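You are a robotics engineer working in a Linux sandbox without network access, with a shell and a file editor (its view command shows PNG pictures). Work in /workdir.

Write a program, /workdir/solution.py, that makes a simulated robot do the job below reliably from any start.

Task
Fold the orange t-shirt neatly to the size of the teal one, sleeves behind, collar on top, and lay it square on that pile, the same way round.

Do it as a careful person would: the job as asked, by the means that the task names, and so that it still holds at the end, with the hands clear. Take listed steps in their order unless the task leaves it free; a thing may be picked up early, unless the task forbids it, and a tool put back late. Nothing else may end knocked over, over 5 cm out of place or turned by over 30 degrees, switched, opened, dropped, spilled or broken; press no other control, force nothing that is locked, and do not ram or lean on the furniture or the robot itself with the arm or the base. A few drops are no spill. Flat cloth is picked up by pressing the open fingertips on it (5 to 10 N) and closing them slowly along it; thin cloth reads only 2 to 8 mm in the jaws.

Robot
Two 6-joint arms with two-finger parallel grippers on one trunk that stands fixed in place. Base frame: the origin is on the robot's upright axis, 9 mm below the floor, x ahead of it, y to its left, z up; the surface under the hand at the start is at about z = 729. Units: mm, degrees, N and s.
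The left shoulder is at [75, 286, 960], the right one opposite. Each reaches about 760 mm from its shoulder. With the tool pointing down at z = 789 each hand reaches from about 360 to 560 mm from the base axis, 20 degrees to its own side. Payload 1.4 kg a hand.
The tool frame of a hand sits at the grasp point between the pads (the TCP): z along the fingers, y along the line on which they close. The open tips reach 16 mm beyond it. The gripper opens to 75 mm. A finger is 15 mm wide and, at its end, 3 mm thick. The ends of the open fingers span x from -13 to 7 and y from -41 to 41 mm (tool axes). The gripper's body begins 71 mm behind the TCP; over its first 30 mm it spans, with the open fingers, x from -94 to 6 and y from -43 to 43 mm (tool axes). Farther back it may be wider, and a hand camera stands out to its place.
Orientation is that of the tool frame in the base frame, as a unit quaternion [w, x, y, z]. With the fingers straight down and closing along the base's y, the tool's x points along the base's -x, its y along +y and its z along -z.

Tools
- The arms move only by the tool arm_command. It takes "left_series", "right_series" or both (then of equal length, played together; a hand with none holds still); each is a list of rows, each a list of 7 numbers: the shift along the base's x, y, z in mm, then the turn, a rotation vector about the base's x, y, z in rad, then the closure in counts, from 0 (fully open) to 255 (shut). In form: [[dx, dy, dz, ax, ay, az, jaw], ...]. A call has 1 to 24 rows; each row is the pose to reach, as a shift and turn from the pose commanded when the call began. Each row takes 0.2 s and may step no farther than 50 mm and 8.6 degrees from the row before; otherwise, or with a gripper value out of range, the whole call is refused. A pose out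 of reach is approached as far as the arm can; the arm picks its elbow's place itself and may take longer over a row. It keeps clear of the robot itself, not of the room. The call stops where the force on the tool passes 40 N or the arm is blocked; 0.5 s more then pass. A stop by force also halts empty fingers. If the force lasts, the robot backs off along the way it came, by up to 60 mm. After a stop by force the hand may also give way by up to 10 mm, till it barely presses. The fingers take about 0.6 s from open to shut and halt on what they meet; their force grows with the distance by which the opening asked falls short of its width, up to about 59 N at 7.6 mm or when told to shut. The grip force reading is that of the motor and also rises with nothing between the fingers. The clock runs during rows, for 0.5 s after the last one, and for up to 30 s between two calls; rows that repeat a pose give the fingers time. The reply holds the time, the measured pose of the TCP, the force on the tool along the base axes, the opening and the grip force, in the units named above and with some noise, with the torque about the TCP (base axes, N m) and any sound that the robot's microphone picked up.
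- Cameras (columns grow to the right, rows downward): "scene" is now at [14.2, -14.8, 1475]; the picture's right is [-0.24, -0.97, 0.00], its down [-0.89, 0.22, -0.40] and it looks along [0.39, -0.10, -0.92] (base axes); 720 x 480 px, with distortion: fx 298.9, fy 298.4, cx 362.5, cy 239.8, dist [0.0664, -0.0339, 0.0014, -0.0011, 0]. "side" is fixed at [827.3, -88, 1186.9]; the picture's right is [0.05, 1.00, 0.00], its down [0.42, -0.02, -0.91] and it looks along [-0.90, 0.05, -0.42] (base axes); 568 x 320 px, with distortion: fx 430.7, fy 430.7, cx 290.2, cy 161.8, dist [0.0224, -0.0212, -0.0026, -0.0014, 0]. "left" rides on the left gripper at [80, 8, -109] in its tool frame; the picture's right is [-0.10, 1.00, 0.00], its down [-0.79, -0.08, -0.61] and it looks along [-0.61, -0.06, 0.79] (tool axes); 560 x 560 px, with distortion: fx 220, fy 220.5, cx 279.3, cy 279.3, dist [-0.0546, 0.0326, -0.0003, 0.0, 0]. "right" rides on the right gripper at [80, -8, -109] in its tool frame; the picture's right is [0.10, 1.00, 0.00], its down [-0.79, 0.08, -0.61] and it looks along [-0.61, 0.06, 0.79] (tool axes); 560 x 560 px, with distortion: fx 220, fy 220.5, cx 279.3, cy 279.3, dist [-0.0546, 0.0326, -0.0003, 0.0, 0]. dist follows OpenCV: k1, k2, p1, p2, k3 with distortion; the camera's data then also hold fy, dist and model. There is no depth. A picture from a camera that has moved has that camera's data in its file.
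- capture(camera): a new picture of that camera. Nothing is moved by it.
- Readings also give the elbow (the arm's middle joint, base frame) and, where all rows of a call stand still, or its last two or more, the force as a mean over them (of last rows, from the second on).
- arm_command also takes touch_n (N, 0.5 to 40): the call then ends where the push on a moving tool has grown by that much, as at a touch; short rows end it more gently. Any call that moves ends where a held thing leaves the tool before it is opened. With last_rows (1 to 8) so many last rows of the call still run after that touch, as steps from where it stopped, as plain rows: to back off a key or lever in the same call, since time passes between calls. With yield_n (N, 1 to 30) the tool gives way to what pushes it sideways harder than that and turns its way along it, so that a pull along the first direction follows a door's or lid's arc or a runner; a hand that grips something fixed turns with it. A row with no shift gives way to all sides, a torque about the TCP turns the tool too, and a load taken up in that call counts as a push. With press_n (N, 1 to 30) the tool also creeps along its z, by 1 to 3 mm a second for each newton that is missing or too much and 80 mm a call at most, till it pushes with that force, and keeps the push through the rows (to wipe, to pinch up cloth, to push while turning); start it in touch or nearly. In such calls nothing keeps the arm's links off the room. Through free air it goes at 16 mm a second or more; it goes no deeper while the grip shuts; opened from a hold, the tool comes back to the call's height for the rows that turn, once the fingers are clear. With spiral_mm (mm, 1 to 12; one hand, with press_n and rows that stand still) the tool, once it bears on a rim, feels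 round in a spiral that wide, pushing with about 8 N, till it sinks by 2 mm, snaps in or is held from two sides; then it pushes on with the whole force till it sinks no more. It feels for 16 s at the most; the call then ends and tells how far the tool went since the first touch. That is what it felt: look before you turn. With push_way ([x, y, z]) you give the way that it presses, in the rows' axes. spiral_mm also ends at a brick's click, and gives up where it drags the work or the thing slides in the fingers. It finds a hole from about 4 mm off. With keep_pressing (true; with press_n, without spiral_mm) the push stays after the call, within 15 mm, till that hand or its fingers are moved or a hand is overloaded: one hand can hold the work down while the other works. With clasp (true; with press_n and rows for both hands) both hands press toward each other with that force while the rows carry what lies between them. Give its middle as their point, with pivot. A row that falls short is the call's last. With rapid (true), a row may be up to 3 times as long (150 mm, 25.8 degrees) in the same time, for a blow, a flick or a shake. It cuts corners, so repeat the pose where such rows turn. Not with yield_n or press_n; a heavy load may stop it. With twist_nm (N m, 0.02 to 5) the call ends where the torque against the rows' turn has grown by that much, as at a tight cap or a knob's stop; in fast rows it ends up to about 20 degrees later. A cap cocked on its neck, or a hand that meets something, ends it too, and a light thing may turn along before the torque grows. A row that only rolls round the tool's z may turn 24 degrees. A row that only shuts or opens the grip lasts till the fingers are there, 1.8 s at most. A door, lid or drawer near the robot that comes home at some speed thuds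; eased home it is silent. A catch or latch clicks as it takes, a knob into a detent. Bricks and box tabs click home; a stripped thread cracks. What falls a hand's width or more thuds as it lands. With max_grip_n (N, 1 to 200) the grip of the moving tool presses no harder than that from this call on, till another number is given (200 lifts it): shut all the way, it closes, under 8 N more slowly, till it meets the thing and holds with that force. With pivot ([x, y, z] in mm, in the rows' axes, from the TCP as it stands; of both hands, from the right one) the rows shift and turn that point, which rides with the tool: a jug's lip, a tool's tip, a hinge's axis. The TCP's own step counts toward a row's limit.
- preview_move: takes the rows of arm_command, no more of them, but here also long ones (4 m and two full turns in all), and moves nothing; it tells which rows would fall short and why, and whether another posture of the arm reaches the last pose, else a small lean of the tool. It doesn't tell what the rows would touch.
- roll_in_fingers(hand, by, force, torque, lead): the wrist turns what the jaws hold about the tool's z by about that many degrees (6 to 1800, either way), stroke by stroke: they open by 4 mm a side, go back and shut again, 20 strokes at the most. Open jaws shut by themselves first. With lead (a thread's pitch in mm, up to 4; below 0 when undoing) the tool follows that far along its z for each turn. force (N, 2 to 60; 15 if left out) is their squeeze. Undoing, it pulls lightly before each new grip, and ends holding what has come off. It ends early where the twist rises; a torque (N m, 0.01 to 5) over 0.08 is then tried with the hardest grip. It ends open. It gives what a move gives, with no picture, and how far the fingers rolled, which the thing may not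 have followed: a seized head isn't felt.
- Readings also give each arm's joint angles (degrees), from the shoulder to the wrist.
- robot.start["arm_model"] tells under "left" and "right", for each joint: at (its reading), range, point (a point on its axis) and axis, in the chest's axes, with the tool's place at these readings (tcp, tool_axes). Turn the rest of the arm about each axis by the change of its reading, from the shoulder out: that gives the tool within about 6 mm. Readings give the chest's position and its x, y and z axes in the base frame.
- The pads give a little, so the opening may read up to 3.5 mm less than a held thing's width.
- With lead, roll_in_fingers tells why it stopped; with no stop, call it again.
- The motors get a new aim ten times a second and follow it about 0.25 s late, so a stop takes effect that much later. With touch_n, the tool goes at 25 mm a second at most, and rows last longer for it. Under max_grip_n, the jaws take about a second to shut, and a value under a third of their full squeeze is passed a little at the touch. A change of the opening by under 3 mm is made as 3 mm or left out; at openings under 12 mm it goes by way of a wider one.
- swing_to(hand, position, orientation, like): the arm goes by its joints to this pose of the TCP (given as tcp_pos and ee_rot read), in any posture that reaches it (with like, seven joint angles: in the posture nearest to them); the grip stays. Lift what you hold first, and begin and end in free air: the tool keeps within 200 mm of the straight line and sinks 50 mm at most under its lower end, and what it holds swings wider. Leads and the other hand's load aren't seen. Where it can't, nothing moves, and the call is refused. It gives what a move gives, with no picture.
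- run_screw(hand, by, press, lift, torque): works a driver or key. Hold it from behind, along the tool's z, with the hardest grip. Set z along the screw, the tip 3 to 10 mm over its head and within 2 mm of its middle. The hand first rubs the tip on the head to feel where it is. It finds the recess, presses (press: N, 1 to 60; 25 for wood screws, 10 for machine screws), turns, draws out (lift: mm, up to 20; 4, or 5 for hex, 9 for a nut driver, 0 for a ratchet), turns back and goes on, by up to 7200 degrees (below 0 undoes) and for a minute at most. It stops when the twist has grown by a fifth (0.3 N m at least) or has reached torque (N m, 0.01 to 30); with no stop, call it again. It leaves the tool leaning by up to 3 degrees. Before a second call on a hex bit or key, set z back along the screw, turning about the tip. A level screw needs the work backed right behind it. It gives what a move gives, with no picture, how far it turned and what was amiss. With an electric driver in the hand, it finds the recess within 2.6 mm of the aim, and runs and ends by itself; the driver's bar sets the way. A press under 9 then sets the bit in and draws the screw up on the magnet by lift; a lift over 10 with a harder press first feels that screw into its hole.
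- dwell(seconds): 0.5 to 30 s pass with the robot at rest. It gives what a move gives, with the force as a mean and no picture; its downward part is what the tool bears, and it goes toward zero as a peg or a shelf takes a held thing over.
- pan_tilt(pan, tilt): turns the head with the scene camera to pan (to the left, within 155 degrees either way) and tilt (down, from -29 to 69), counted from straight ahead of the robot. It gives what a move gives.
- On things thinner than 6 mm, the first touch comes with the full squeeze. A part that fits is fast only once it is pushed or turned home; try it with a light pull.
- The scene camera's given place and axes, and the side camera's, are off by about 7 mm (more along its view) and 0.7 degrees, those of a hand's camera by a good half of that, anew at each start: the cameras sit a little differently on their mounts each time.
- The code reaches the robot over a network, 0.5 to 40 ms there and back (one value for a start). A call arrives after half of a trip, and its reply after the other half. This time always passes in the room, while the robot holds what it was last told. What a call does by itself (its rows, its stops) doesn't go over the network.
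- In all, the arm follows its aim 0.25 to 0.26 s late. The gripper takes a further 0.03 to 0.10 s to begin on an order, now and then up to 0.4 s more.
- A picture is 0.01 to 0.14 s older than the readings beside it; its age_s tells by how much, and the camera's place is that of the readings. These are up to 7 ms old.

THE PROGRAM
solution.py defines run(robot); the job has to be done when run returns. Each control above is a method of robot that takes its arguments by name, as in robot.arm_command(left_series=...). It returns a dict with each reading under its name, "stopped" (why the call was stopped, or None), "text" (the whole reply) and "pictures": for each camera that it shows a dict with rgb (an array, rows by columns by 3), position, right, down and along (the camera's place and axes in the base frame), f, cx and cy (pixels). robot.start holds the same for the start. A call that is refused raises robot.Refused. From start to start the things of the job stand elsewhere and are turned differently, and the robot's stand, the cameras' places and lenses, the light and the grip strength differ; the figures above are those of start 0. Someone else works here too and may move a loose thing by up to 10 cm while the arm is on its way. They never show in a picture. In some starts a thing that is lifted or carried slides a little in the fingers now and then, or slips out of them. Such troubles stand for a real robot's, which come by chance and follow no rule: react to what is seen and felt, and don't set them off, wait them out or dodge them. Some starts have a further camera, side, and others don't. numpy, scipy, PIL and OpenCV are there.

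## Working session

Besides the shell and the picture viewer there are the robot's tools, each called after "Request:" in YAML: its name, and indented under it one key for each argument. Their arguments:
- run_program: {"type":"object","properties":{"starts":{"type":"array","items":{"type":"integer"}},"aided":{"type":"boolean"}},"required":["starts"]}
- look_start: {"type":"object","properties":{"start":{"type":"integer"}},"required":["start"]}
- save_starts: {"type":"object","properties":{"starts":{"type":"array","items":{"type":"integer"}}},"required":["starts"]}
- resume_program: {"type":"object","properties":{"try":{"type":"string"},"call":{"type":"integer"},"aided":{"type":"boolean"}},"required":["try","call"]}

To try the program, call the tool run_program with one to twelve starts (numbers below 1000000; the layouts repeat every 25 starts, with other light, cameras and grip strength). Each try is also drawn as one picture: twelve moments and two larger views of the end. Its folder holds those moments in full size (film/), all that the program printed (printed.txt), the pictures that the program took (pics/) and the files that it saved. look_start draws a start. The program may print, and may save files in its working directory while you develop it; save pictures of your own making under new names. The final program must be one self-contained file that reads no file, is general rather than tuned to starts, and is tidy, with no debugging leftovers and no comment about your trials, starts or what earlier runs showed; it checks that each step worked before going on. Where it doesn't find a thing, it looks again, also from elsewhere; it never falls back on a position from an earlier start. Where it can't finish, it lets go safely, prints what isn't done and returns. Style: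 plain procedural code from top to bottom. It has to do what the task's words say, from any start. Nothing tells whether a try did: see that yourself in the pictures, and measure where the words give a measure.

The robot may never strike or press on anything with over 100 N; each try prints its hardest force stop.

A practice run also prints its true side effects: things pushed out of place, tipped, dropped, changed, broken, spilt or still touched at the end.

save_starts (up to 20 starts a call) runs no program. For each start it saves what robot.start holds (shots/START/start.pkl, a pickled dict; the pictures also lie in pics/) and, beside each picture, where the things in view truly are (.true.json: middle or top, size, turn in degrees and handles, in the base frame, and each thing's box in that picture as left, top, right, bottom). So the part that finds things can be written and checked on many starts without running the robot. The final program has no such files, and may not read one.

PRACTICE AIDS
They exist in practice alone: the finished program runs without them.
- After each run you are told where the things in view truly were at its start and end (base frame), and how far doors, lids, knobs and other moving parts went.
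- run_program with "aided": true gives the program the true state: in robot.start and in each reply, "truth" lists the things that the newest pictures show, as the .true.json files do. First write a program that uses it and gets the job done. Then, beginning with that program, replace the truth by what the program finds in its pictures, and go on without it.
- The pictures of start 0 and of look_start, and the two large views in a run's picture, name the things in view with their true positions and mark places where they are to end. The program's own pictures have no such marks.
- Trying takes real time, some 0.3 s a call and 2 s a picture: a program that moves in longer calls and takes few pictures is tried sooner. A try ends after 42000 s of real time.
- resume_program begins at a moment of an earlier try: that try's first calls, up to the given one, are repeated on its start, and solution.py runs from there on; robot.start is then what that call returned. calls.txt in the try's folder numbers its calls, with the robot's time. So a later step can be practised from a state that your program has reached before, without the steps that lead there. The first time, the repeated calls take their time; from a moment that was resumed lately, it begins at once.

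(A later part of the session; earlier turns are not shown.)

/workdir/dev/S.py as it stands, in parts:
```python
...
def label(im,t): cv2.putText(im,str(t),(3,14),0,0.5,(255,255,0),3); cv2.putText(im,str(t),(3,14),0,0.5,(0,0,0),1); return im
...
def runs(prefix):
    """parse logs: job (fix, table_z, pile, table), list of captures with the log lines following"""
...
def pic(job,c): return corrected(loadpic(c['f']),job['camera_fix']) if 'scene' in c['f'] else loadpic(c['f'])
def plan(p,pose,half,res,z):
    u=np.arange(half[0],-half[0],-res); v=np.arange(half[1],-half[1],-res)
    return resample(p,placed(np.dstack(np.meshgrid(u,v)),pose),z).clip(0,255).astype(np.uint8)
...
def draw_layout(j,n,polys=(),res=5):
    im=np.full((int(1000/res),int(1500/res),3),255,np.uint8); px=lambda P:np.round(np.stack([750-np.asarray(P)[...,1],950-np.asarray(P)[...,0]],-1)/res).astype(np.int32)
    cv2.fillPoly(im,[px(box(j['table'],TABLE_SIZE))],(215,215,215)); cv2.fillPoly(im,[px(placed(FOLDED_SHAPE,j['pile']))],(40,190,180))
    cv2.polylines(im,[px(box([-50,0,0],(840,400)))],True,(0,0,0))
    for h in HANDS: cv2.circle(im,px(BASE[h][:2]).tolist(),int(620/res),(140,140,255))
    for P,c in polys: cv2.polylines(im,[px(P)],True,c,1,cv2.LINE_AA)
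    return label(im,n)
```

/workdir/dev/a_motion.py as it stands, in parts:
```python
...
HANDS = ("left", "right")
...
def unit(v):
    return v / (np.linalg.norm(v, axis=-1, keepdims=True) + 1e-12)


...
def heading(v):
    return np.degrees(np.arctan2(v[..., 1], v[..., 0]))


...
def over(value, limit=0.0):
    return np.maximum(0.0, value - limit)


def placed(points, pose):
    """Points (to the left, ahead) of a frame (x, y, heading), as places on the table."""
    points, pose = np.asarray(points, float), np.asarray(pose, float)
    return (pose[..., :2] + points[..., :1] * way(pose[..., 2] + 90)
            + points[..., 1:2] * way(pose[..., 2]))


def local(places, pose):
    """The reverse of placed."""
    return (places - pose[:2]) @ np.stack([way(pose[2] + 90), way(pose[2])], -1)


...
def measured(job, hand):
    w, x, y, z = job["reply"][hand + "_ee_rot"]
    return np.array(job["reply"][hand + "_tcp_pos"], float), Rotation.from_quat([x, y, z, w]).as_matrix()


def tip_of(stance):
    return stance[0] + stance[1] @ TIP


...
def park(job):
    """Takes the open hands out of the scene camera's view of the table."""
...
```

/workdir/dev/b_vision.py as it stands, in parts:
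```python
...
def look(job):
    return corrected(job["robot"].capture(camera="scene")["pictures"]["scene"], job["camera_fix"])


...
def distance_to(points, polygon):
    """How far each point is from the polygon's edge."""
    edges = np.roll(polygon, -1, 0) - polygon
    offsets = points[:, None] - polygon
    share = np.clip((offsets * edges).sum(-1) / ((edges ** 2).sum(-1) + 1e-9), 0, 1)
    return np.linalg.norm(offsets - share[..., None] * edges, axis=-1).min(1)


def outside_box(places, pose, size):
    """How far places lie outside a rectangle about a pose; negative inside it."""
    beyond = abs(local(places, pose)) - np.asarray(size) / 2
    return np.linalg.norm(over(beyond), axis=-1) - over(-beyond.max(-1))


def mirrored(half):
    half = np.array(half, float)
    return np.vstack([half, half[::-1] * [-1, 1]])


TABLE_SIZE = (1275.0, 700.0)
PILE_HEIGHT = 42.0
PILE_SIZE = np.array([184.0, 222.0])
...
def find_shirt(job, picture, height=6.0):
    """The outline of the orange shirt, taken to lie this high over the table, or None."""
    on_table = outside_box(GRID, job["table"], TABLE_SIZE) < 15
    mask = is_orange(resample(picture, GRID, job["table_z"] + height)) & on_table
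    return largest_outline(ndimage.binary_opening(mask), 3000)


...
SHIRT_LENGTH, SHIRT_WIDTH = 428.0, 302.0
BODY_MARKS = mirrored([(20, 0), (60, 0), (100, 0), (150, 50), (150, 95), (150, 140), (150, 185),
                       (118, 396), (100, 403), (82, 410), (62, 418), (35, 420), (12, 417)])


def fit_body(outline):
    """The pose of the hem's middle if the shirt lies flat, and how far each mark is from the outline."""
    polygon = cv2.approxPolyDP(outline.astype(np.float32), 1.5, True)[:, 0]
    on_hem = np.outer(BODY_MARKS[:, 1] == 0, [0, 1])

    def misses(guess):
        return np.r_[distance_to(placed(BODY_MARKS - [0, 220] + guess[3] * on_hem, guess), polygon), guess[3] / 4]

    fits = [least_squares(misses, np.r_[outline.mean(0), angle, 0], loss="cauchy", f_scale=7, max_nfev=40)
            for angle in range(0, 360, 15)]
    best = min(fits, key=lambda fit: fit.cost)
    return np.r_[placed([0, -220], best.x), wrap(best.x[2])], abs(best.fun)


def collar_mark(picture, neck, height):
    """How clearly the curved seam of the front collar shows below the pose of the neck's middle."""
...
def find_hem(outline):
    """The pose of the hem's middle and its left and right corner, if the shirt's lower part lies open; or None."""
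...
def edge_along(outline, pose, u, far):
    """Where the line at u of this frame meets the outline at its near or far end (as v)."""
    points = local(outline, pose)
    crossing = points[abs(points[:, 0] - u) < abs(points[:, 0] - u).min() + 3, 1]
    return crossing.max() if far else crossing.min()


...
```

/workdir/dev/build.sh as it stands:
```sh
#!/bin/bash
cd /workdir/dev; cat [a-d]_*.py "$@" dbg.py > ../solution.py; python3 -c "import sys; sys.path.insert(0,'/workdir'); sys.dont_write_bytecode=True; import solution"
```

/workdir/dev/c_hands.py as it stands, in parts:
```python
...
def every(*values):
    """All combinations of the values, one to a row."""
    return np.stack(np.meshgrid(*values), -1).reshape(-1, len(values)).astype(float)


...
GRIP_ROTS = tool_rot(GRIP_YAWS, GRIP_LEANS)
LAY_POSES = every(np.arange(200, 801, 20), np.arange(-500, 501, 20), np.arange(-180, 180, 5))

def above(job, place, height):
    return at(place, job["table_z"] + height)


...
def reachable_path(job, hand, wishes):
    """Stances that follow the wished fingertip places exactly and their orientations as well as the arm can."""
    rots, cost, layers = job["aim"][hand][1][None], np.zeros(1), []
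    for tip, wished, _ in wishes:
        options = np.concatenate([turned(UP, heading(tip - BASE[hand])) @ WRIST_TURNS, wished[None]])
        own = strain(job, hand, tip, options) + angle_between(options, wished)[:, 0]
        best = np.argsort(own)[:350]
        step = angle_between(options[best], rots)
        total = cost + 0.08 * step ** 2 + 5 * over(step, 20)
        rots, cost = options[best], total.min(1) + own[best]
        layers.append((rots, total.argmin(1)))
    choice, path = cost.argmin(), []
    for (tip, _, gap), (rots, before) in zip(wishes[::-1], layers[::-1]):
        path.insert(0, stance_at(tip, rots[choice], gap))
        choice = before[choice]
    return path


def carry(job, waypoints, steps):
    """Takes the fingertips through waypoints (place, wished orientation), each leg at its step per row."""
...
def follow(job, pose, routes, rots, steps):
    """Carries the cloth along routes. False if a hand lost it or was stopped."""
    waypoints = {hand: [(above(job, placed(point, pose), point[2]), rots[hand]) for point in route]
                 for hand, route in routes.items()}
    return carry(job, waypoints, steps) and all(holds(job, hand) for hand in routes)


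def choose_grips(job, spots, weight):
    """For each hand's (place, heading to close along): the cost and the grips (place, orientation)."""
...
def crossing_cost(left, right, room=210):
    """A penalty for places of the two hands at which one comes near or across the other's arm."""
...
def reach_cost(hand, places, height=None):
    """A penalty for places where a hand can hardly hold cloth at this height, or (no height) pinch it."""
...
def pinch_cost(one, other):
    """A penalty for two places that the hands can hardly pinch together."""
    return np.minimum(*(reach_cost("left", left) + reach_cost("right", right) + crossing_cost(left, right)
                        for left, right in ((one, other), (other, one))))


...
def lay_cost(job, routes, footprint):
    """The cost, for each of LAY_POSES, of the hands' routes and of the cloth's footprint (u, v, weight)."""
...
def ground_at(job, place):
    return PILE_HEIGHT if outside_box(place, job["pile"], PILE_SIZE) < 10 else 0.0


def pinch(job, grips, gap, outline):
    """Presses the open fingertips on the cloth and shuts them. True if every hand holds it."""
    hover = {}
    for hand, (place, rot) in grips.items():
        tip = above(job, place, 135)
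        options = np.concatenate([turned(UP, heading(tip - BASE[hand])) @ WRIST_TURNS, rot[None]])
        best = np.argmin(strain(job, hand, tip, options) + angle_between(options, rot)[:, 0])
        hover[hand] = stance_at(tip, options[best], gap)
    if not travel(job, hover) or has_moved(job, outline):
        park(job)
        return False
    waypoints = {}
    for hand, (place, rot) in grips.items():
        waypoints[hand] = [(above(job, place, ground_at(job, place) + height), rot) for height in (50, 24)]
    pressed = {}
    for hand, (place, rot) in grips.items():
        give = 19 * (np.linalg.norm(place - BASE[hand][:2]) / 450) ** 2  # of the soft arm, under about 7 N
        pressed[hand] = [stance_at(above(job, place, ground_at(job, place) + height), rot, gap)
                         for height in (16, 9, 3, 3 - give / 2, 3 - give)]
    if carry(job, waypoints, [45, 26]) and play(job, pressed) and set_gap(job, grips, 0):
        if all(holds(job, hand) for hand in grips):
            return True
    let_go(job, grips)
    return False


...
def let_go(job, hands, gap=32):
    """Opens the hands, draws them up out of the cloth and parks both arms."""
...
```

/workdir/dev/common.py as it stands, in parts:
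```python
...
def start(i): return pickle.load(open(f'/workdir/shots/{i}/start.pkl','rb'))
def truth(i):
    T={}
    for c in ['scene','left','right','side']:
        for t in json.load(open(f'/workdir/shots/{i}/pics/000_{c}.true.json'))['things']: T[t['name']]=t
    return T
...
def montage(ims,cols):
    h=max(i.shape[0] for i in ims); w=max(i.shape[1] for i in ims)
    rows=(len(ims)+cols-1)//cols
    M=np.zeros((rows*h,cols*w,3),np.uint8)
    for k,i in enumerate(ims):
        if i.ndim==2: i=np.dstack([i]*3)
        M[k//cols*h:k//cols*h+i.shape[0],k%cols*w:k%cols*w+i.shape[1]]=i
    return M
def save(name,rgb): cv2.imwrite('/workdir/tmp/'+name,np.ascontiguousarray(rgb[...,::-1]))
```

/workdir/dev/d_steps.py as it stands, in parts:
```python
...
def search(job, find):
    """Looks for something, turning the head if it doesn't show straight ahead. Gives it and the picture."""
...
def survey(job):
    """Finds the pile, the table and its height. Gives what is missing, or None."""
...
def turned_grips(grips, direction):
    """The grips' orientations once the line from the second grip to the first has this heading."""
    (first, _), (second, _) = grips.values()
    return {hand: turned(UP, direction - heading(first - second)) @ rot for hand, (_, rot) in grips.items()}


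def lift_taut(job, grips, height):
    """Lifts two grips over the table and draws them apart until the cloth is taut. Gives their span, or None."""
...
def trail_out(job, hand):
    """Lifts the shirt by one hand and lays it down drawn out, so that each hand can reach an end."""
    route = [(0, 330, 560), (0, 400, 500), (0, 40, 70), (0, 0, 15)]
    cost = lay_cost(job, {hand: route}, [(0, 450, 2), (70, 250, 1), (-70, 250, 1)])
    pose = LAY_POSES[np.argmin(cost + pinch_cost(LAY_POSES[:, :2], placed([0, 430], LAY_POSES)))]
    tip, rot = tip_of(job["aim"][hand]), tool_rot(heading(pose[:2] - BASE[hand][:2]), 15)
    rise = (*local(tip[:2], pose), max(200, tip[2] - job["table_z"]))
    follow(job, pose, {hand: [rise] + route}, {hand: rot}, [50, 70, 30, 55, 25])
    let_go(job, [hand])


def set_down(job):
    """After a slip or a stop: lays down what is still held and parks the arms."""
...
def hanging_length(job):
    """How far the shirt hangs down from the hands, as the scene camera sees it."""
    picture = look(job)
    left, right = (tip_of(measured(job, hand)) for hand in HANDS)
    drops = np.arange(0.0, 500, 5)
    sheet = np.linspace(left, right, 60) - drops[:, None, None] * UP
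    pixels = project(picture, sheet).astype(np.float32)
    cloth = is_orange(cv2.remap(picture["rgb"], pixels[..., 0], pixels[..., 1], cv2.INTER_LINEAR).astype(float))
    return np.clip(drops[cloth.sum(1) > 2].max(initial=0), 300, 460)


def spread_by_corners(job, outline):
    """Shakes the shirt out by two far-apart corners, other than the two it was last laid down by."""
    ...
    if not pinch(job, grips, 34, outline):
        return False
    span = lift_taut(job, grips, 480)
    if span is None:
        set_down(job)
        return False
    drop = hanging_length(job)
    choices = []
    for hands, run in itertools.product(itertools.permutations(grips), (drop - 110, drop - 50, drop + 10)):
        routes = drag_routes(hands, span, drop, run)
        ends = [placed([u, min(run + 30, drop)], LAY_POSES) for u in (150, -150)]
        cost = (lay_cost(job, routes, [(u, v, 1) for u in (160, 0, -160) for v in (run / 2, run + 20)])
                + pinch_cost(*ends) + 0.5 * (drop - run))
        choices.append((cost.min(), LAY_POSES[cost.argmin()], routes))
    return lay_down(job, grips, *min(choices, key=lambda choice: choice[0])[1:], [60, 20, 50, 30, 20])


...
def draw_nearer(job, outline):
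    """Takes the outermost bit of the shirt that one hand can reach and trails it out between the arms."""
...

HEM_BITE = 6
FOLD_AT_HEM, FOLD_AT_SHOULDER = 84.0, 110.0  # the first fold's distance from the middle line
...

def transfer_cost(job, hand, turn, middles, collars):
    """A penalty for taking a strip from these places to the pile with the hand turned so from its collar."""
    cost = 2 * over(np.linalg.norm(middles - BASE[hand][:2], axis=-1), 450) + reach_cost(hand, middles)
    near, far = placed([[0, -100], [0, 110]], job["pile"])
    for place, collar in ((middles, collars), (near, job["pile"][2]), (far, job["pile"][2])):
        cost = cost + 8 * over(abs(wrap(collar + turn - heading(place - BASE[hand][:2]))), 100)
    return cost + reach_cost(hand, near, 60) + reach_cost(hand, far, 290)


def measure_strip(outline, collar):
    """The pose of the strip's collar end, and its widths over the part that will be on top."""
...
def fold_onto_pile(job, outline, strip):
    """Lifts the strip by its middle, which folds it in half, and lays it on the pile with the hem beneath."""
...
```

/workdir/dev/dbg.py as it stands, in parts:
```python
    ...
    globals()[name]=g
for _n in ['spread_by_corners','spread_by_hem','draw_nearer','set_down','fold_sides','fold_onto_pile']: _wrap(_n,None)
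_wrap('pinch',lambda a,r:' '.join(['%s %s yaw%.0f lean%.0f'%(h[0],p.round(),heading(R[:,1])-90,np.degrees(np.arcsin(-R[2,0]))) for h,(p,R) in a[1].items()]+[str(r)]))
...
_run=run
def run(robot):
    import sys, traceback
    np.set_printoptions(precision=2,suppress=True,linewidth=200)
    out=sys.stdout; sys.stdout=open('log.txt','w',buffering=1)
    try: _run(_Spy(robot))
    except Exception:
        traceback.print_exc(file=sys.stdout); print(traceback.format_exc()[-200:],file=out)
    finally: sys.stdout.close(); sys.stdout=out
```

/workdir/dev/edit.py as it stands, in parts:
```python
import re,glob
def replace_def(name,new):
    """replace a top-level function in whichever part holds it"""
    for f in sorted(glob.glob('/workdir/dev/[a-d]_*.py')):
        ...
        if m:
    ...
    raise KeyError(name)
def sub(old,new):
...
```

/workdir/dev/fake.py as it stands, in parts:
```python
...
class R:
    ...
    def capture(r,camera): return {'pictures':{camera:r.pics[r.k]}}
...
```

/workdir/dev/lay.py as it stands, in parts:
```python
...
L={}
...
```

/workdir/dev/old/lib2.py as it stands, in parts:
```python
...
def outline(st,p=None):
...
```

View /workdir/tmp/m.png

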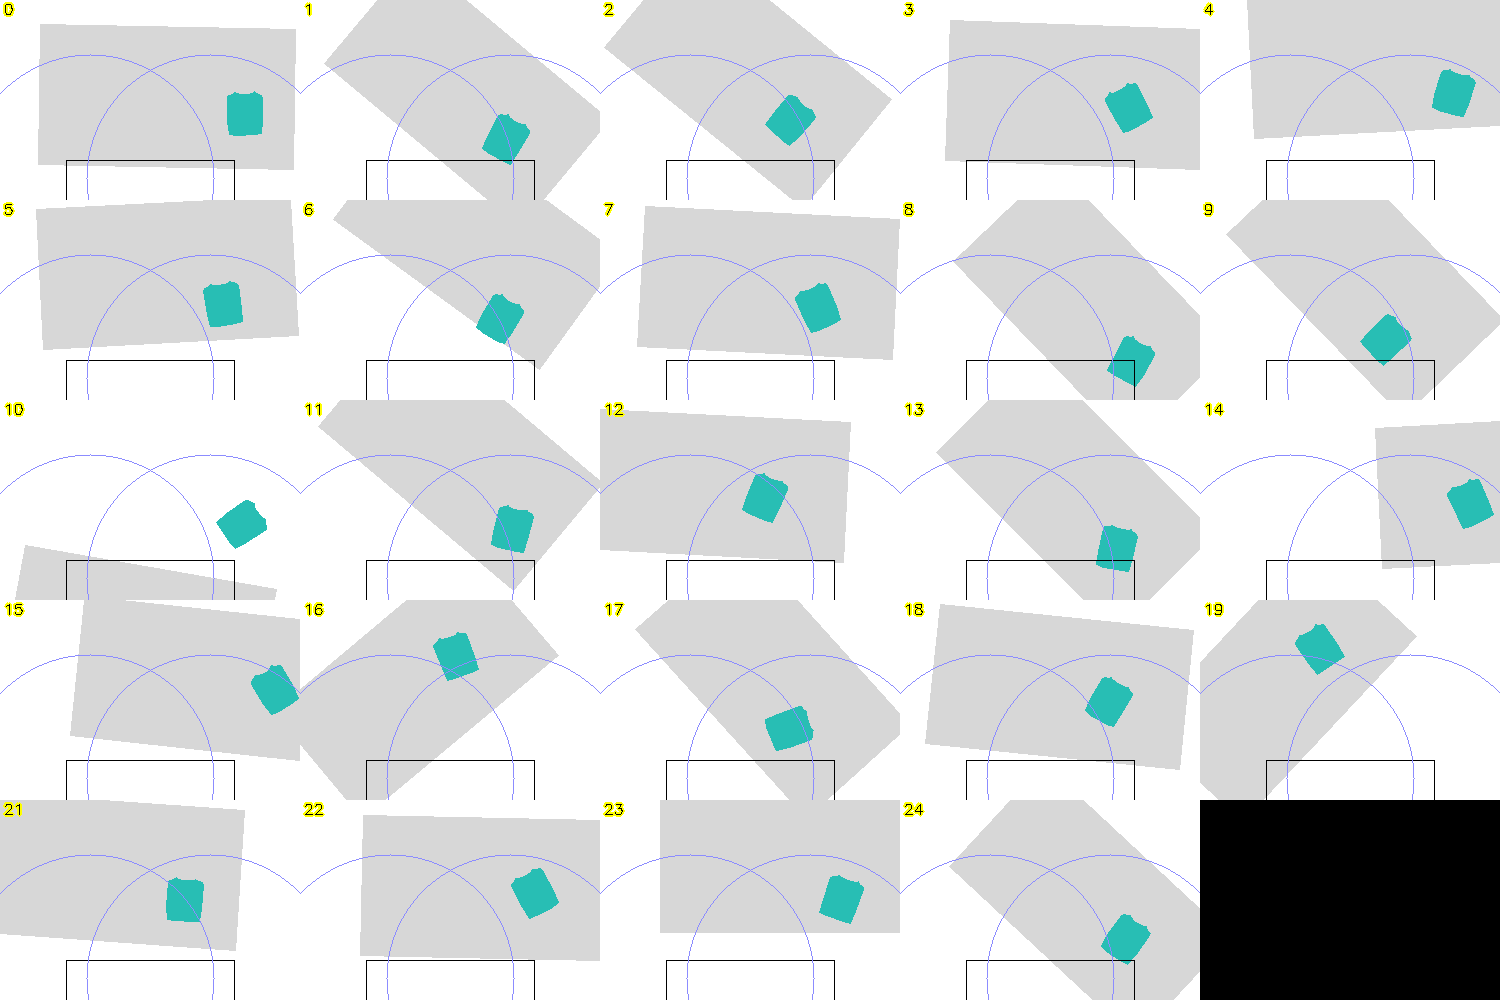

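```bash
cd /workdir/dev
python3 - <<'E'
from edit import *
sub('''BODY_MARKS = mirrored([(20, 0), (60, 0), (100, 0), (150, 50), (150, 95), (150, 140), (150, 185),
                       (118, 396), (100, 403), (82, 410), (62, 418), (35, 420), (12, 417)])
''','''NECK_MARKS = mirrored([(8, -13), (22, -12), (35, -9), (44, -4), (51, 0), (57, -8), (65, -18), (80, -25), (97, -32),
                       (114, -39)])
''')
replace_def('fit_body','''
def find_neck(outline, expected):
    """The pose between the two points of the collar, near the expected one, and their distance; or None."""
    polygon = cv2.approxPolyDP(outline.astype(np.float32), 1.2, True)[:, 0]

    def misses(guess):
        marks = NECK_MARKS + guess[3] * np.clip(NECK_MARKS / 51, -1, 1) * [1, 0]
        return np.r_[distance_to(placed(marks, guess), polygon), guess[3] / 2, (guess[2] - expected[2]) / 4]

    fits = [least_squares(misses, np.r_[placed([u, edge_along(outline, expected, u, True) + 10], expected), expected[2], 0],
                          loss="soft_l1", f_scale=3, max_nfev=30) for u in range(-75, 76, 15)]
    best = min(fits, key=lambda fit: fit.cost)
    return (best.x[:3], 102 + 2 * best.x[3], best.cost)
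''')
E
cat > v6.py <<'E'
from S import *
ims=[]
for j in list(runs('016'))+list(runs('017')):
    for k,c in enumerate(j['steps']):
        T=c['truth']; hem=np.array(T[0][:2])[:,:2]; neck=np.array(T[1][:2]); d=neck-hem.mean(0)
        isA=any(l.startswith('STEP A') for l in c['lines'])
        if not isA and (np.linalg.norm(d)<335 or np.linalg.norm(hem[0]-hem[1])<250 or j['n'] in(16,19,17)): continue
        p=pic(j,c); o=find_shirt(j,p); ex=np.r_[neck,heading(d)]
        pose,w,cost=find_neck(o,ex); mk=collar_mark(p,np.r_[placed([0,-11],pose),pose[2]],j['table_z']+6)
        vp=np.r_[placed([0,-40],ex),ex[2]]; im=plan(p,vp,(170,85),1.7,j['table_z']+6); px=lambda P:tuple(((np.array([170,85])-local(np.array(P),vp))/1.7).round().astype(int).tolist())
        for s in(1,-1): cv2.circle(im,px(placed([s*w/2,0],pose)),2,(0,0,255),1)
        ims.append(label(im,'%d.%d c%.0f m%.1f'%(j['n'],k,cost,mk)))
save('m.png',montage(ims,7))
E
python3 v6.py
```

```text
(no output)
```

View /workdir/tmp/m.png

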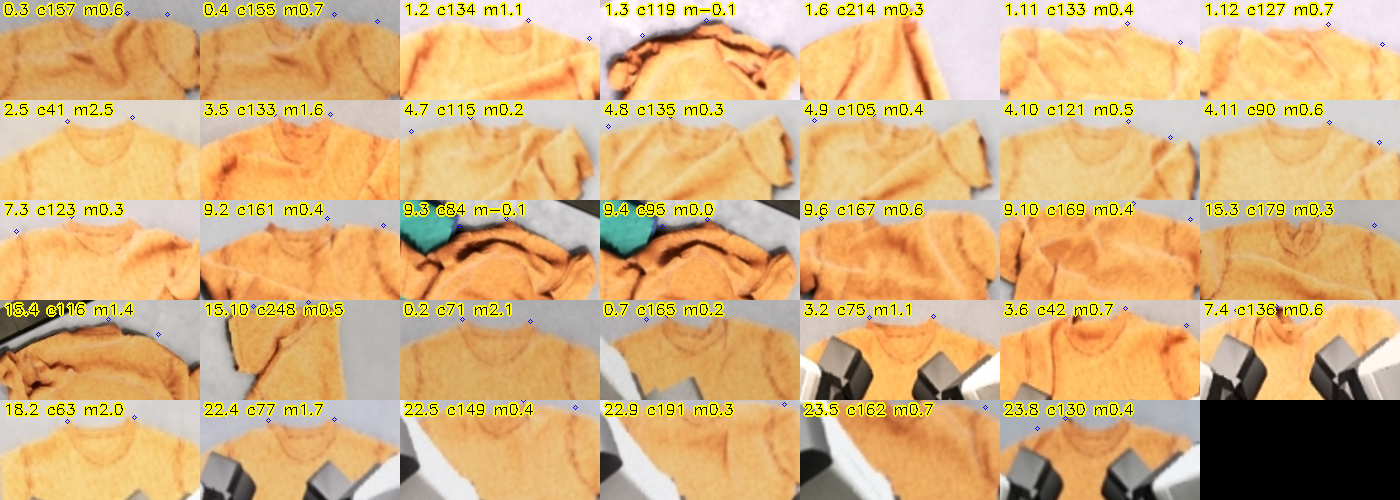

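```bash
cd /workdir/dev && python3 - <<'E'
from edit import *
sub("total = cost + 0.08 * step ** 2 + 5 * over(step, 20)","total = cost + 0.08 * step ** 2 + 5 * over(step, 20) + 1000 * over(step, 45)")
sub("LAY_POSES = every(np.arange(200, 801, 20), np.arange(-500, 501, 20), np.arange(-180, 180, 5))","LAY_POSES = every(np.arange(220, 761, 20), np.arange(-420, 421, 20), np.arange(-180, 180, 5))")
replace_def('lay_cost','''
def ground_cost(job, footprint):
    """For each of LAY_POSES, a penalty for points (u, v) of the cloth that come near the pile or the table's edge."""
    cost = 0
    for point in footprint:
        places = placed(point, LAY_POSES)
        cost = cost + (over(40, outside_box(places, job["pile"], PILE_SIZE)) ** 2
                       + 0.3 * over(30 + outside_box(places, job["table"], TABLE_SIZE)) ** 2)
    return np.sqrt(cost)


def route_cost(job, routes):
    """For each of LAY_POSES, a penalty for routes that the hands can hardly follow."""
    cost = 0
    for points in zip(*routes.values()):
        places = {hand: placed(point, LAY_POSES) for hand, point in zip(routes, points)}
        cost = cost + sum(reach_cost(hand, places[hand], point[2]) for hand, point in zip(routes, points))
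        if len(places) == 2:
            cost += crossing_cost(places["left"], places["right"], 180)
    return cost
''')
sub('''    waypoints = {hand: [(above(job, placed(point, pose), point[2]), rots[hand]) for point in route]
                 for hand, route in routes.items()}
''','''    waypoints = {hand: [(above(job, place, max(point[2], ground_at(job, place) + 12)), rots[hand])
                        for place, point in zip(placed(route, pose), route)] for hand, route in routes.items()}
''')
sub("cost = lay_cost(job, {hand: route}, [(0, 450, 2), (70, 250, 1), (-70, 250, 1)])","cost = route_cost(job, {hand: route}) + 2 * ground_cost(job, every([-50, 50], [0, 150, 300, 450]))")
sub('''    for hands, run in itertools.product(itertools.permutations(grips), (drop - 110, drop - 50, drop + 10)):''','''    for hands, run in itertools.product(itertools.permutations(grips), (drop - 60, drop + 10)):''')
sub('''        cost = (lay_cost(job, routes, [(u, v, 1) for u in (160, 0, -160) for v in (run / 2, run + 20)])
                + pinch_cost(*ends) + 0.5 * (drop - run))''','''        cost = (route_cost(job, routes) + 3 * ground_cost(job, every([-160, 0, 160], [0, run / 2, run]))
                + pinch_cost(*ends) + 2 * (drop - run))''')
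sub("max(initial=0), 300, 460)","max(initial=0) + 20, 320, 460)")
replace_def('spread_by_hem','')
s=open('d_steps.py').read()
a=s.index('HEM_BITE = 6'); b=s.index('def transfer_cost')
s=s[:a]+'''FOLD_AT_HEM, FOLD_AT_SHOULDER = 84.0, 105.0  # the first fold's distance from the middle line
SWING = [(245, 190), (205, 135)]


def strip_routes(hands, side, span, swing=SWING):
    """Routes of the hands at shoulder and hem that lay the far side down and the middle back over it."""
    profiles = np.array([[(out + turn - 350, 410), (out + turn - 350, 355), (out - 20, turn + 15), (out, turn),
                          (min(out - 30, 190), top), (40, 35), (0, 12)]
                         for (out, turn), top in zip(swing, (150, 110))], float)
    halves = np.sqrt(span ** 2 - ((profiles[0] - profiles[1]) ** 2).sum(-1)) / 2
    routes = [(hand, np.c_[end * side * halves, profile]) for hand, end, profile in zip(hands, (1, -1), profiles)]
    return dict(routes[::side])


def plan_strip(job, hands, side, span):
    """The cost and pose of the best place to fold the sides, from which a hand can go on to the pile."""
    cost = (route_cost(job, strip_routes(hands, side, span))
            + 6 * ground_cost(job, every([-215, -105, 0, 105, 215], [0, 95, 190])))
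    middles, collars = placed([0, 90], LAY_POSES), LAY_POSES[:, 2] + side * 90
    cost += np.min([transfer_cost(job, hand, turn, middles, collars) for hand in HANDS for turn in (90, -90)], 0)
    return cost.min(), LAY_POSES[cost.argmin()]


def collar_routes(hands, side, span):
    """Routes of the hands at the hem's left and right that lay the shirt's top down, its neck at the origin."""
    profile = [(0, 483), (-8, 438), (-215, 235), (-255, 225)]
    middle = side * (FOLD_AT_HEM - span / 2)
    return {hand: [(middle + end * span / 2, v, height) for v, height in profile] for hand, end in zip(hands, (1, -1))}


def plan_collar(job, hands, side):
    """The cost and pose of the best place for the neck, if the hand on this side is to keep its hold."""
    keeper, other = hands[::side]
    places = {keeper: placed([side * 130, -270], LAY_POSES), other: placed([side * FOLD_AT_SHOULDER, -30], LAY_POSES)}
    cost = (route_cost(job, collar_routes(hands, side, 220)) + 4 * ground_cost(job, every([-150, 0, 150], [0, -120]))
            + 2 * reach_cost(other, places[other]) + crossing_cost(places["left"], places["right"]))
    return cost.min(), LAY_POSES[cost.argmin()]


def take_by_fold_line(job, outline, hem, corners):
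    """Gets hold of both ends of the line on which one side folds. Gives the grips and the side, or None."""
    across = unit(corners[0] - corners[1])
    choices = []
    for hands, side in itertools.product(itertools.permutations(HANDS), (1, -1)):
        insets = [SHIRT_WIDTH / 2 - FOLD_AT_HEM, job["bite"] + 8][::side]
        us = local(corners - np.outer(np.multiply(insets, [1, -1]), across), hem)[:, 0]
        spots = {hand: (placed([u, edge_along(outline, hem, u, False) + job["bite"]], hem), hem[2] + 90)
                 for hand, u in zip(hands, us)}
        cost, grips = choose_grips(job, spots, 2.0)
        if cost < 260:
            lay, pose = plan_collar(job, hands, side)
            choices.append((cost + lay + plan_strip(job, hands[::-side], side, 390)[0], grips, side, pose))
    if not choices:
        draw_nearer(job, outline)
        return None
    _, grips, side, pose = min(choices, key=lambda choice: choice[0])
    keeper, other = tuple(grips)[::side]
    if not pinch(job, grips, 32, outline):
        return None
    span = lift_taut(job, grips, 500)
    rots = turned_grips(grips, pose[2] + 90)
    if span is None or not follow(job, pose, collar_routes(grips, side, span), rots, [50, 15, 45, 25]):
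        set_down(job)
        return None
    let_go(job, [other])
    rest = (side * 130, -270, 130)
    follow(job, pose, {keeper: [rest]}, rots, [40])
    for bite in (12, 18, 24):
        picture = look(job)
        outline = find_shirt(job, picture)
        neck = np.r_[job["robot"].truth["orange t-shirt"]["neck"][:2], pose[2]]
        print("STEP neck", pose, side, local(neck[:2], pose))
        u = side * FOLD_AT_SHOULDER
        cost, grip = choose_grips(job, {other: (placed([u, min(-5, edge_along(outline, neck, u, True)) - bite], neck), neck[2] + 90)}, 2.0)
        if cost < 260 and pinch(job, grip, 32, outline):
            return {**grip, keeper: (placed(rest, pose), rots[keeper])}, side
    set_down(job)
    return None


'''+s[b:]
s=s[:s.index('def run(robot)')].rstrip()+'\n'
open('d_steps.py','w').write(s)
E
sed -i "s/for _n in \[.*\]: _wrap(_n,None)/for _n in ['spread_by_corners','take_by_fold_line','draw_nearer','set_down','fold_sides','fold_onto_pile']:\n    if _n in globals(): _wrap(_n,None)/" dbg.py
cat > v7.py <<'E'
from S import *
L=pickle.load(open('layouts.pkl','rb')); ims=[]
for n in sorted(L):
    if n in (6,10,14): continue
    j=L[n]; ch=[]
    for side in (1,-1):
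        c1,p1=plan_collar(j,HANDS,side); c2,p2=plan_strip(j,HANDS[::-side],side,390); ch.append((c1+c2,c1,c2,side,p1,p2))
    ch.sort(key=lambda c:c[0]); _,c1,c2,side,p1,p2=ch[0]
    top=placed(mirrored([(50,0),(190,-60),(190,-150),(150,-200)]),p1)
    st=placed([(-side*200,0),(side*200,0),(side*230,90),(side*200,180),(-side*200,180)],p2)
    ims.append(draw_layout(j,'%d s%d %.0f %.0f (%.0f)'%(n,side,c1,c2,ch[1][0]),[(top,(255,120,0)),(st,(200,0,0)),(st[:2]+3,(0,0,255))]))
save('m.png',montage(ims,5))
E
time python3 v7.py
```

```text
real	0m23.261s
user	0m23.358s
sys	0m0.091s
```

View /workdir/tmp/m.png

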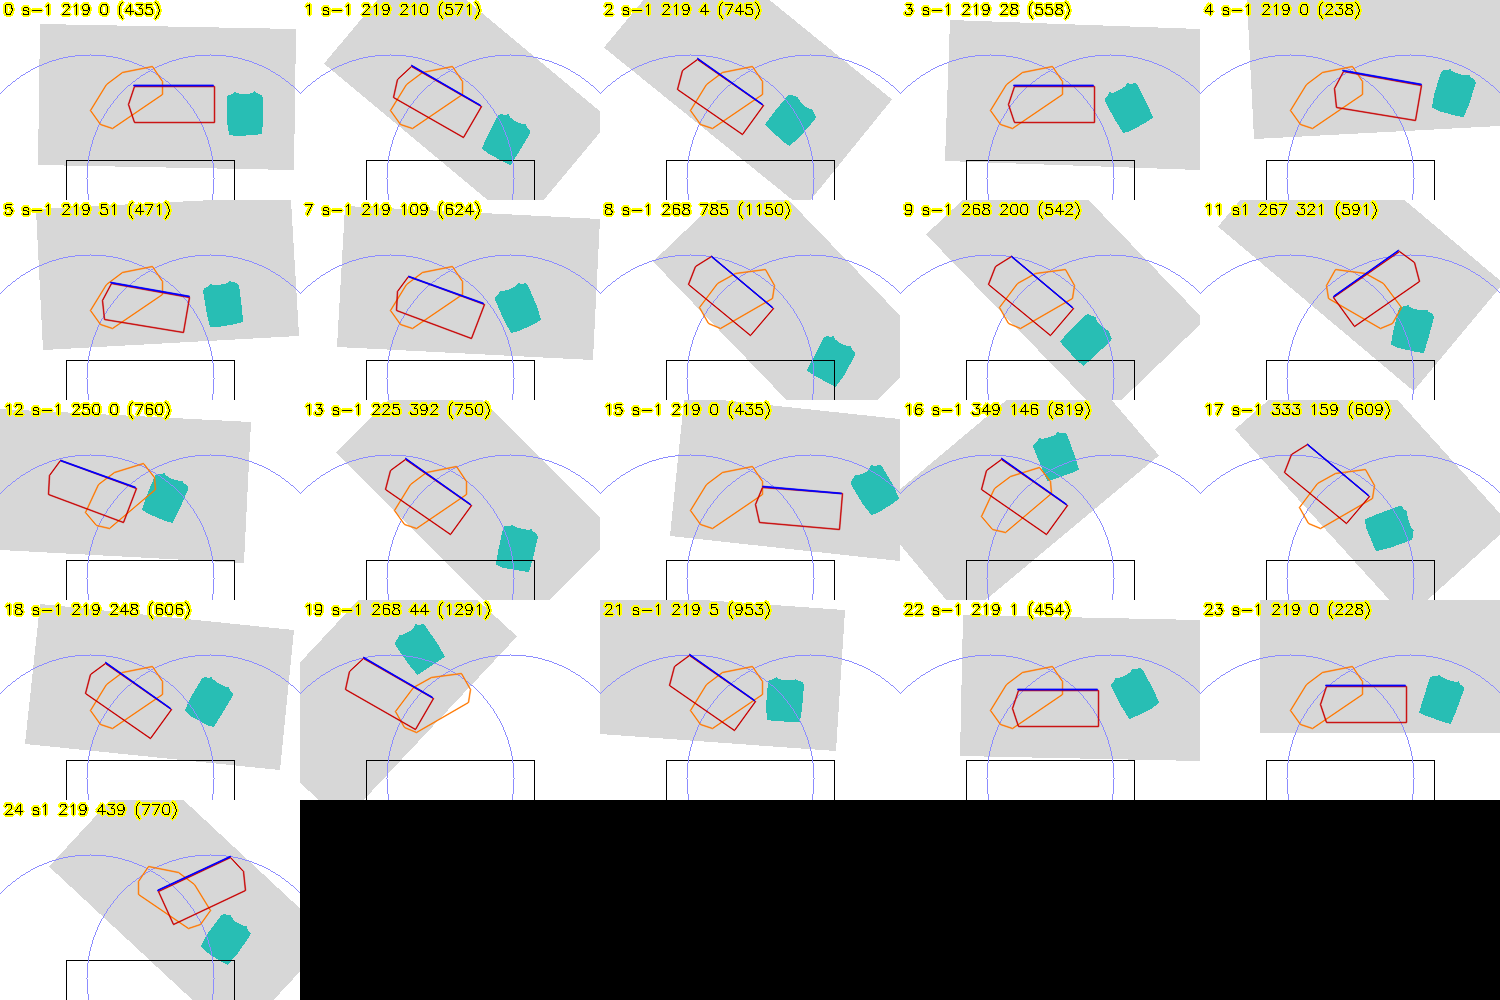

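```bash
cd /workdir/dev && cat > x_head.py <<'E'

def begin(robot):
    job = {"robot": robot, "reply": robot.start, "adrift": set(), "camera_fix": np.zeros(6), "head": None,
           "table_z": 729.0, "laid_by": [], "bite": 12.0}
    job["aim"] = {hand: (*measured(job, hand), 75) for hand in HANDS}
    park(job)
    print(survey(job), job["table_z"], job["pile"], job["table"], job["camera_fix"])
    job['rng']=np.random.default_rng(int(job['table_z']*1000))
    return job

def snap(job,*cams):
    for c in cams:
        if c in job['robot'].start['pictures']: job['robot'].capture(camera=c)

def get_hold(job):
    for _ in range(5):
        outline, picture = search(job, find_shirt); print('STEP')
        hem=find_hem(outline)
        if not hem:
            done=spread_by_corners(job, outline)
        else:
            done=take_by_fold_line(job,outline,*hem)
            if done: return done
        job["bite"] = 12.0 if done else min(job["bite"] + 5, 27)
E
cat > x_y.py <<'E'

SW={'a':[(245,190),(205,135)],'b':[(290,150),(250,110)],'c':[(320,110),(280,80)],'d':[(290,190),(230,135)],'e':[(320,150),(240,110)]}
def run(robot):
    job=begin(robot); hold=get_hold(job)
    if not hold: return
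    grips,side=hold
    span=lift_taut(job,grips,420)
    if span is None: return
    _,pose=plan_strip(job,tuple(grips),side,span)
    pose=np.r_[placed([0,-25],pose),pose[2]]
    for k,name in enumerate(job['rng'].permutation(list(SW))):
        routes=strip_routes(tuple(grips),side,span,SW[name])
        rots=turned_grips({h:grips[h] for h in routes},pose[2]+90)
        if k: carry(job,{h:[(tip_of(job['aim'][h])+[-40,0,400],job['aim'][h][1])] for h in HANDS},[60])
        part=lambda a,b:{h:r[a:b] for h,r in routes.items()}
        follow(job,pose,part(0,1),rots,[40])
        if k==0: snap(job,'side','left','right'); print('HANG')
        follow(job,pose,part(1,4),rots,[14,30,20])
        snap(job,'scene','side',tuple(grips)[1]); print('TURN',name)
        ok=follow(job,pose,part(4,7),rots,[25,30,20])
        look(job); print('STEP',name,pose,side)
        if not ok: break
    let_go(job,HANDS)
    outline, picture = search(job, find_shirt)
    strip, widths = measure_strip(find_shirt(job, picture, 12), pose[2]+side*90)
    print("STEP strip", strip, widths)
    fold_onto_pile(job, outline, strip)
    outline = local(find_shirt(job, look(job), PILE_HEIGHT + 18), job["pile"])
    print("STEP end", job['pile'], outline.min(0), outline.max(0)); snap(job,'side')
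E
sed -i 's/    if not travel(job, hover) or has_moved(job, outline):/    if not travel(job, hover) or has_moved(job, outline):/' c_hands.py
cat >> x_head.py <<'E'

_hm=has_moved
def has_moved(job,outline):
    snap(job,*[h for h in HANDS if job['aim'][h][0][2]<job['table_z']+200 and job['aim'][h][2]>0]); print('HOVER')
    r=_hm(job,outline)
    if r: print('MOVED?')
    return False
E
./build.sh x_head.py x_y.py
```

```text
(no output)
```

Request:
run_program:
  starts: [0,2,3,4,6,10,12,14,20,22]
  aided: true

```text
start 0: the program ran to its end; ended at 214 s after 153 calls; force stops 0; side effects: none; picture: runs/018_start0/film.png
truly, at the start (base frame, mm): orange t-shirt middle [343.0, -12.0, 759.0], its own corners (two of the hem, then the upper outer ends) [[311.0, -31.0, 731.0], [359.0, -30.0, 731.0], [416.0, -67.0, 730.0], [294.0, 70.0, 730.0]], the middle of its top edge [391.0, 31.0, 730.0], 20% lying open; folded teal t-shirt middle [385.0, -482.0, 760.0], turned -90.0 degrees; folded blue t-shirt middle [383.0, -479.0, 739.0], turned -93.0 degrees
truly, at the end (base frame, mm): orange t-shirt middle [382.0, -478.0, 791.0], its own corners (two of the hem, then the upper outer ends) [[452.0, -469.0, 773.0], [424.0, -501.0, 773.0], [495.0, -558.0, 770.0], [344.0, -513.0, 794.0]], the middle of its top edge [473.0, -464.0, 775.0], 25% lying open; folded teal t-shirt middle [385.0, -482.0, 760.0], turned -90.0 degrees; folded blue t-shirt middle [383.0, -479.0, 739.0], turned -93.0 degrees

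start 2: the program ran to its end; ended at 212 s after 140 calls; force stops 0; side effects: none; picture: runs/018_start2/film.png
truly, at the start (base frame, mm): orange t-shirt middle [523.0, 119.0, 754.0], its own corners (two of the hem, then the upper outer ends) [[490.0, 136.0, 726.0], [515.0, 96.0, 726.0], [512.0, 28.0, 725.0], [569.0, 202.0, 725.0]], the middle of its top edge [585.0, 99.0, 726.0], 21% lying open; folded teal t-shirt middle [357.0, -204.0, 756.0], turned -132.0 degrees; folded blue t-shirt middle [355.0, -203.0, 734.0], turned -135.0 degrees
truly, at the end (base frame, mm): orange t-shirt middle [573.0, 23.0, 730.0], its own corners (two of the hem, then the upper outer ends) [[452.0, -166.0, 767.0], [541.0, -193.0, 736.0], [532.0, 148.0, 726.0], [406.0, 165.0, 729.0]], the middle of its top edge [668.0, 202.0, 727.0], 63% lying open; folded teal t-shirt middle [357.0, -204.0, 756.0], turned -132.0 degrees; folded blue t-shirt middle [355.0, -203.0, 734.0], turned -135.0 degrees

start 3: the program ran to its end; ended at 196 s after 147 calls; force stops 0; side effects: none; picture: runs/018_start3/film.png
truly, at the start (base frame, mm): orange t-shirt middle [358.0, -102.0, 753.0], its own corners (two of the hem, then the upper outer ends) [[323.0, -113.0, 724.0], [369.0, -123.0, 724.0], [417.0, -171.0, 724.0], [329.0, -11.0, 724.0]], the middle of its top edge [415.0, -70.0, 724.0], 21% lying open; folded teal t-shirt middle [417.0, -384.0, 754.0], turned -63.0 degrees; folded blue t-shirt middle [413.0, -386.0, 733.0], turned -66.0 degrees
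truly, at the end (base frame, mm): orange t-shirt middle [429.0, -374.0, 781.0], its own corners (two of the hem, then the upper outer ends) [[438.0, -289.0, 766.0], [464.0, -363.0, 766.0], [546.0, -342.0, 742.0], [399.0, -266.0, 744.0]], the middle of its top edge [506.0, -339.0, 784.0], 28% lying open; folded teal t-shirt middle [417.0, -384.0, 754.0], turned -63.0 degrees; folded blue t-shirt middle [413.0, -386.0, 733.0], turned -66.0 degrees

start 4: the program ran to its end; ended at 213 s after 148 calls; force stops 0; side effects: none; picture: runs/018_start4/film.png
truly, at the start (base frame, mm): orange t-shirt middle [403.0, -93.0, 752.0], its own corners (two of the hem, then the upper outer ends) [[369.0, -105.0, 723.0], [415.0, -114.0, 723.0], [464.0, -161.0, 723.0], [373.0, -3.0, 723.0]], the middle of its top edge [460.0, -60.0, 723.0], 21% lying open
truly, at the end (base frame, mm): orange t-shirt middle [482.0, -516.0, 783.0], its own corners (two of the hem, then the upper outer ends) [[564.0, -521.0, 765.0], [521.0, -566.0, 783.0], [533.0, -506.0, 796.0], [528.0, -534.0, 780.0]], the middle of its top edge [591.0, -502.0, 768.0], 23% lying open; folded teal t-shirt middle [494.0, -526.0, 753.0], turned -108.0 degrees; folded blue t-shirt middle [492.0, -520.0, 732.0], turned -110.0 degrees

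start 6: the program ran to its end; ended at 208 s after 148 calls; force stops 0; side effects: none; picture: runs/018_start6/film.png
truly, at the start (base frame, mm): orange t-shirt middle [559.0, 140.0, 751.0], its own corners (two of the hem, then the upper outer ends) [[527.0, 158.0, 723.0], [551.0, 117.0, 723.0], [547.0, 49.0, 722.0], [606.0, 223.0, 722.0]], the middle of its top edge [621.0, 119.0, 723.0], 21% lying open; folded teal t-shirt middle [365.0, -252.0, 752.0], turned -120.0 degrees; folded blue t-shirt middle [371.0, -245.0, 731.0], turned -123.0 degrees
truly, at the end (base frame, mm): orange t-shirt middle [374.0, -251.0, 782.0], its own corners (two of the hem, then the upper outer ends) [[500.0, -283.0, 764.0], [410.0, -319.0, 775.0], [458.0, -353.0, 752.0], [361.0, -248.0, 791.0]], the middle of its top edge [464.0, -278.0, 792.0], 25% lying open; folded teal t-shirt middle [365.0, -252.0, 752.0], turned -120.0 degrees; folded blue t-shirt middle [371.0, -245.0, 731.0], turned -123.0 degrees

start 10: the program ran to its end; ended at 218 s after 146 calls; force stops 0; side effects: none; picture: runs/018_start10/film.png
truly, at the start (base frame, mm): orange t-shirt middle [382.0, -192.0, 755.0], its own corners (two of the hem, then the upper outer ends) [[352.0, -170.0, 727.0], [371.0, -214.0, 727.0], [360.0, -281.0, 726.0], [439.0, -115.0, 726.0]], the middle of its top edge [441.0, -220.0, 727.0], 21% lying open; folded teal t-shirt middle [335.0, -465.0, 756.0], turned -145.0 degrees; folded blue t-shirt middle [335.0, -462.0, 735.0], turned -148.0 degrees
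truly, at the end (base frame, mm): orange t-shirt middle [316.0, -456.0, 784.0], its own corners (two of the hem, then the upper outer ends) [[383.0, -510.0, 775.0], [361.0, -494.0, 784.0], [307.0, -554.0, 770.0], [316.0, -504.0, 792.0]], the middle of its top edge [383.0, -553.0, 775.0], 28% lying open; folded teal t-shirt middle [335.0, -465.0, 756.0], turned -145.0 degrees; folded blue t-shirt middle [335.0, -462.0, 735.0], turned -148.0 degrees

start 12: the program ran to its end; ended at 214 s after 147 calls; force stops 0; side effects: none; picture: runs/018_start12/film.png
truly, at the start (base frame, mm): orange t-shirt middle [381.0, 243.0, 750.0], its own corners (two of the hem, then the upper outer ends) [[348.0, 226.0, 722.0], [395.0, 223.0, 722.0], [450.0, 182.0, 721.0], [339.0, 329.0, 721.0]], the middle of its top edge [433.0, 282.0, 722.0], 20% lying open; folded teal t-shirt middle [473.0, -75.0, 751.0], turned -112.0 degrees; folded blue t-shirt middle [472.0, -69.0, 730.0], turned -115.0 degrees
truly, at the end (base frame, mm): orange t-shirt middle [473.0, -75.0, 781.0], its own corners (two of the hem, then the upper outer ends) [[550.0, -82.0, 778.0], [520.0, -137.0, 763.0], [547.0, -194.0, 744.0], [444.0, -67.0, 772.0]], the middle of its top edge [564.0, -97.0, 778.0], 24% lying open

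start 14: the program ran to its end; ended at 222 s after 155 calls; force stops 0; side effects: none; picture: runs/018_start14/film.png
truly, at the start (base frame, mm): orange t-shirt middle [299.0, -94.0, 741.0], its own corners (two of the hem, then the upper outer ends) [[263.0, -103.0, 713.0], [309.0, -116.0, 713.0], [353.0, -168.0, 712.0], [276.0, -1.0, 712.0]], the middle of its top edge [358.0, -67.0, 713.0], 21% lying open; folded teal t-shirt middle [442.0, -596.0, 743.0], turned -65.0 degrees; folded blue t-shirt middle [439.0, -596.0, 721.0], turned -68.0 degrees
truly, at the end (base frame, mm): orange t-shirt middle [535.0, -199.0, 717.0], its own corners (two of the hem, then the upper outer ends) [[315.0, -88.0, 715.0], [377.0, -401.0, 721.0], [646.0, -411.0, 718.0], [571.0, 41.0, 727.0]], the middle of its top edge [535.0, -187.0, 717.0], 70% lying open; folded teal t-shirt middle [442.0, -596.0, 743.0], turned -65.0 degrees; folded blue t-shirt middle [439.0, -596.0, 721.0], turned -68.0 degrees

start 20: the program ran to its end; ended at 237 s after 159 calls; force stops 0; side effects: none; picture: runs/018_start20/film.png
truly, at the start (base frame, mm): orange t-shirt middle [311.0, 167.0, 743.0], its own corners (two of the hem, then the upper outer ends) [[299.0, 132.0, 714.0], [335.0, 162.0, 714.0], [403.0, 169.0, 714.0], [222.0, 201.0, 714.0]], the middle of its top edge [322.0, 231.0, 714.0], 21% lying open
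truly, at the end (base frame, mm): orange t-shirt middle [686.0, 88.0, 770.0], its own corners (two of the hem, then the upper outer ends) [[699.0, 96.0, 763.0], [622.0, 50.0, 759.0], [811.0, 106.0, 728.0], [703.0, 118.0, 755.0]], the middle of its top edge [776.0, 128.0, 759.0], 29% lying open

start 22: the program ran to its end; ended at 201 s after 147 calls; force stops 0; side effects: none; picture: runs/018_start22/film.png
truly, at the start (base frame, mm): orange t-shirt middle [414.0, -101.0, 751.0], its own corners (two of the hem, then the upper outer ends) [[377.0, -99.0, 722.0], [416.0, -125.0, 722.0], [442.0, -188.0, 722.0], [420.0, -6.0, 722.0]], the middle of its top edge [478.0, -93.0, 722.0], 21% lying open; folded teal t-shirt middle [489.0, -416.0, 752.0], turned -63.0 degrees; folded blue t-shirt middle [486.0, -417.0, 731.0], turned -65.0 degrees
truly, at the end (base frame, mm): orange t-shirt middle [478.0, -424.0, 781.0], its own corners (two of the hem, then the upper outer ends) [[518.0, -386.0, 787.0], [565.0, -433.0, 770.0], [519.0, -363.0, 797.0], [520.0, -413.0, 788.0]], the middle of its top edge [567.0, -374.0, 776.0], 25% lying open; folded teal t-shirt middle [489.0, -416.0, 752.0], turned -63.0 degrees; folded blue t-shirt middle [486.0, -417.0, 731.0], turned -65.0 degrees
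```

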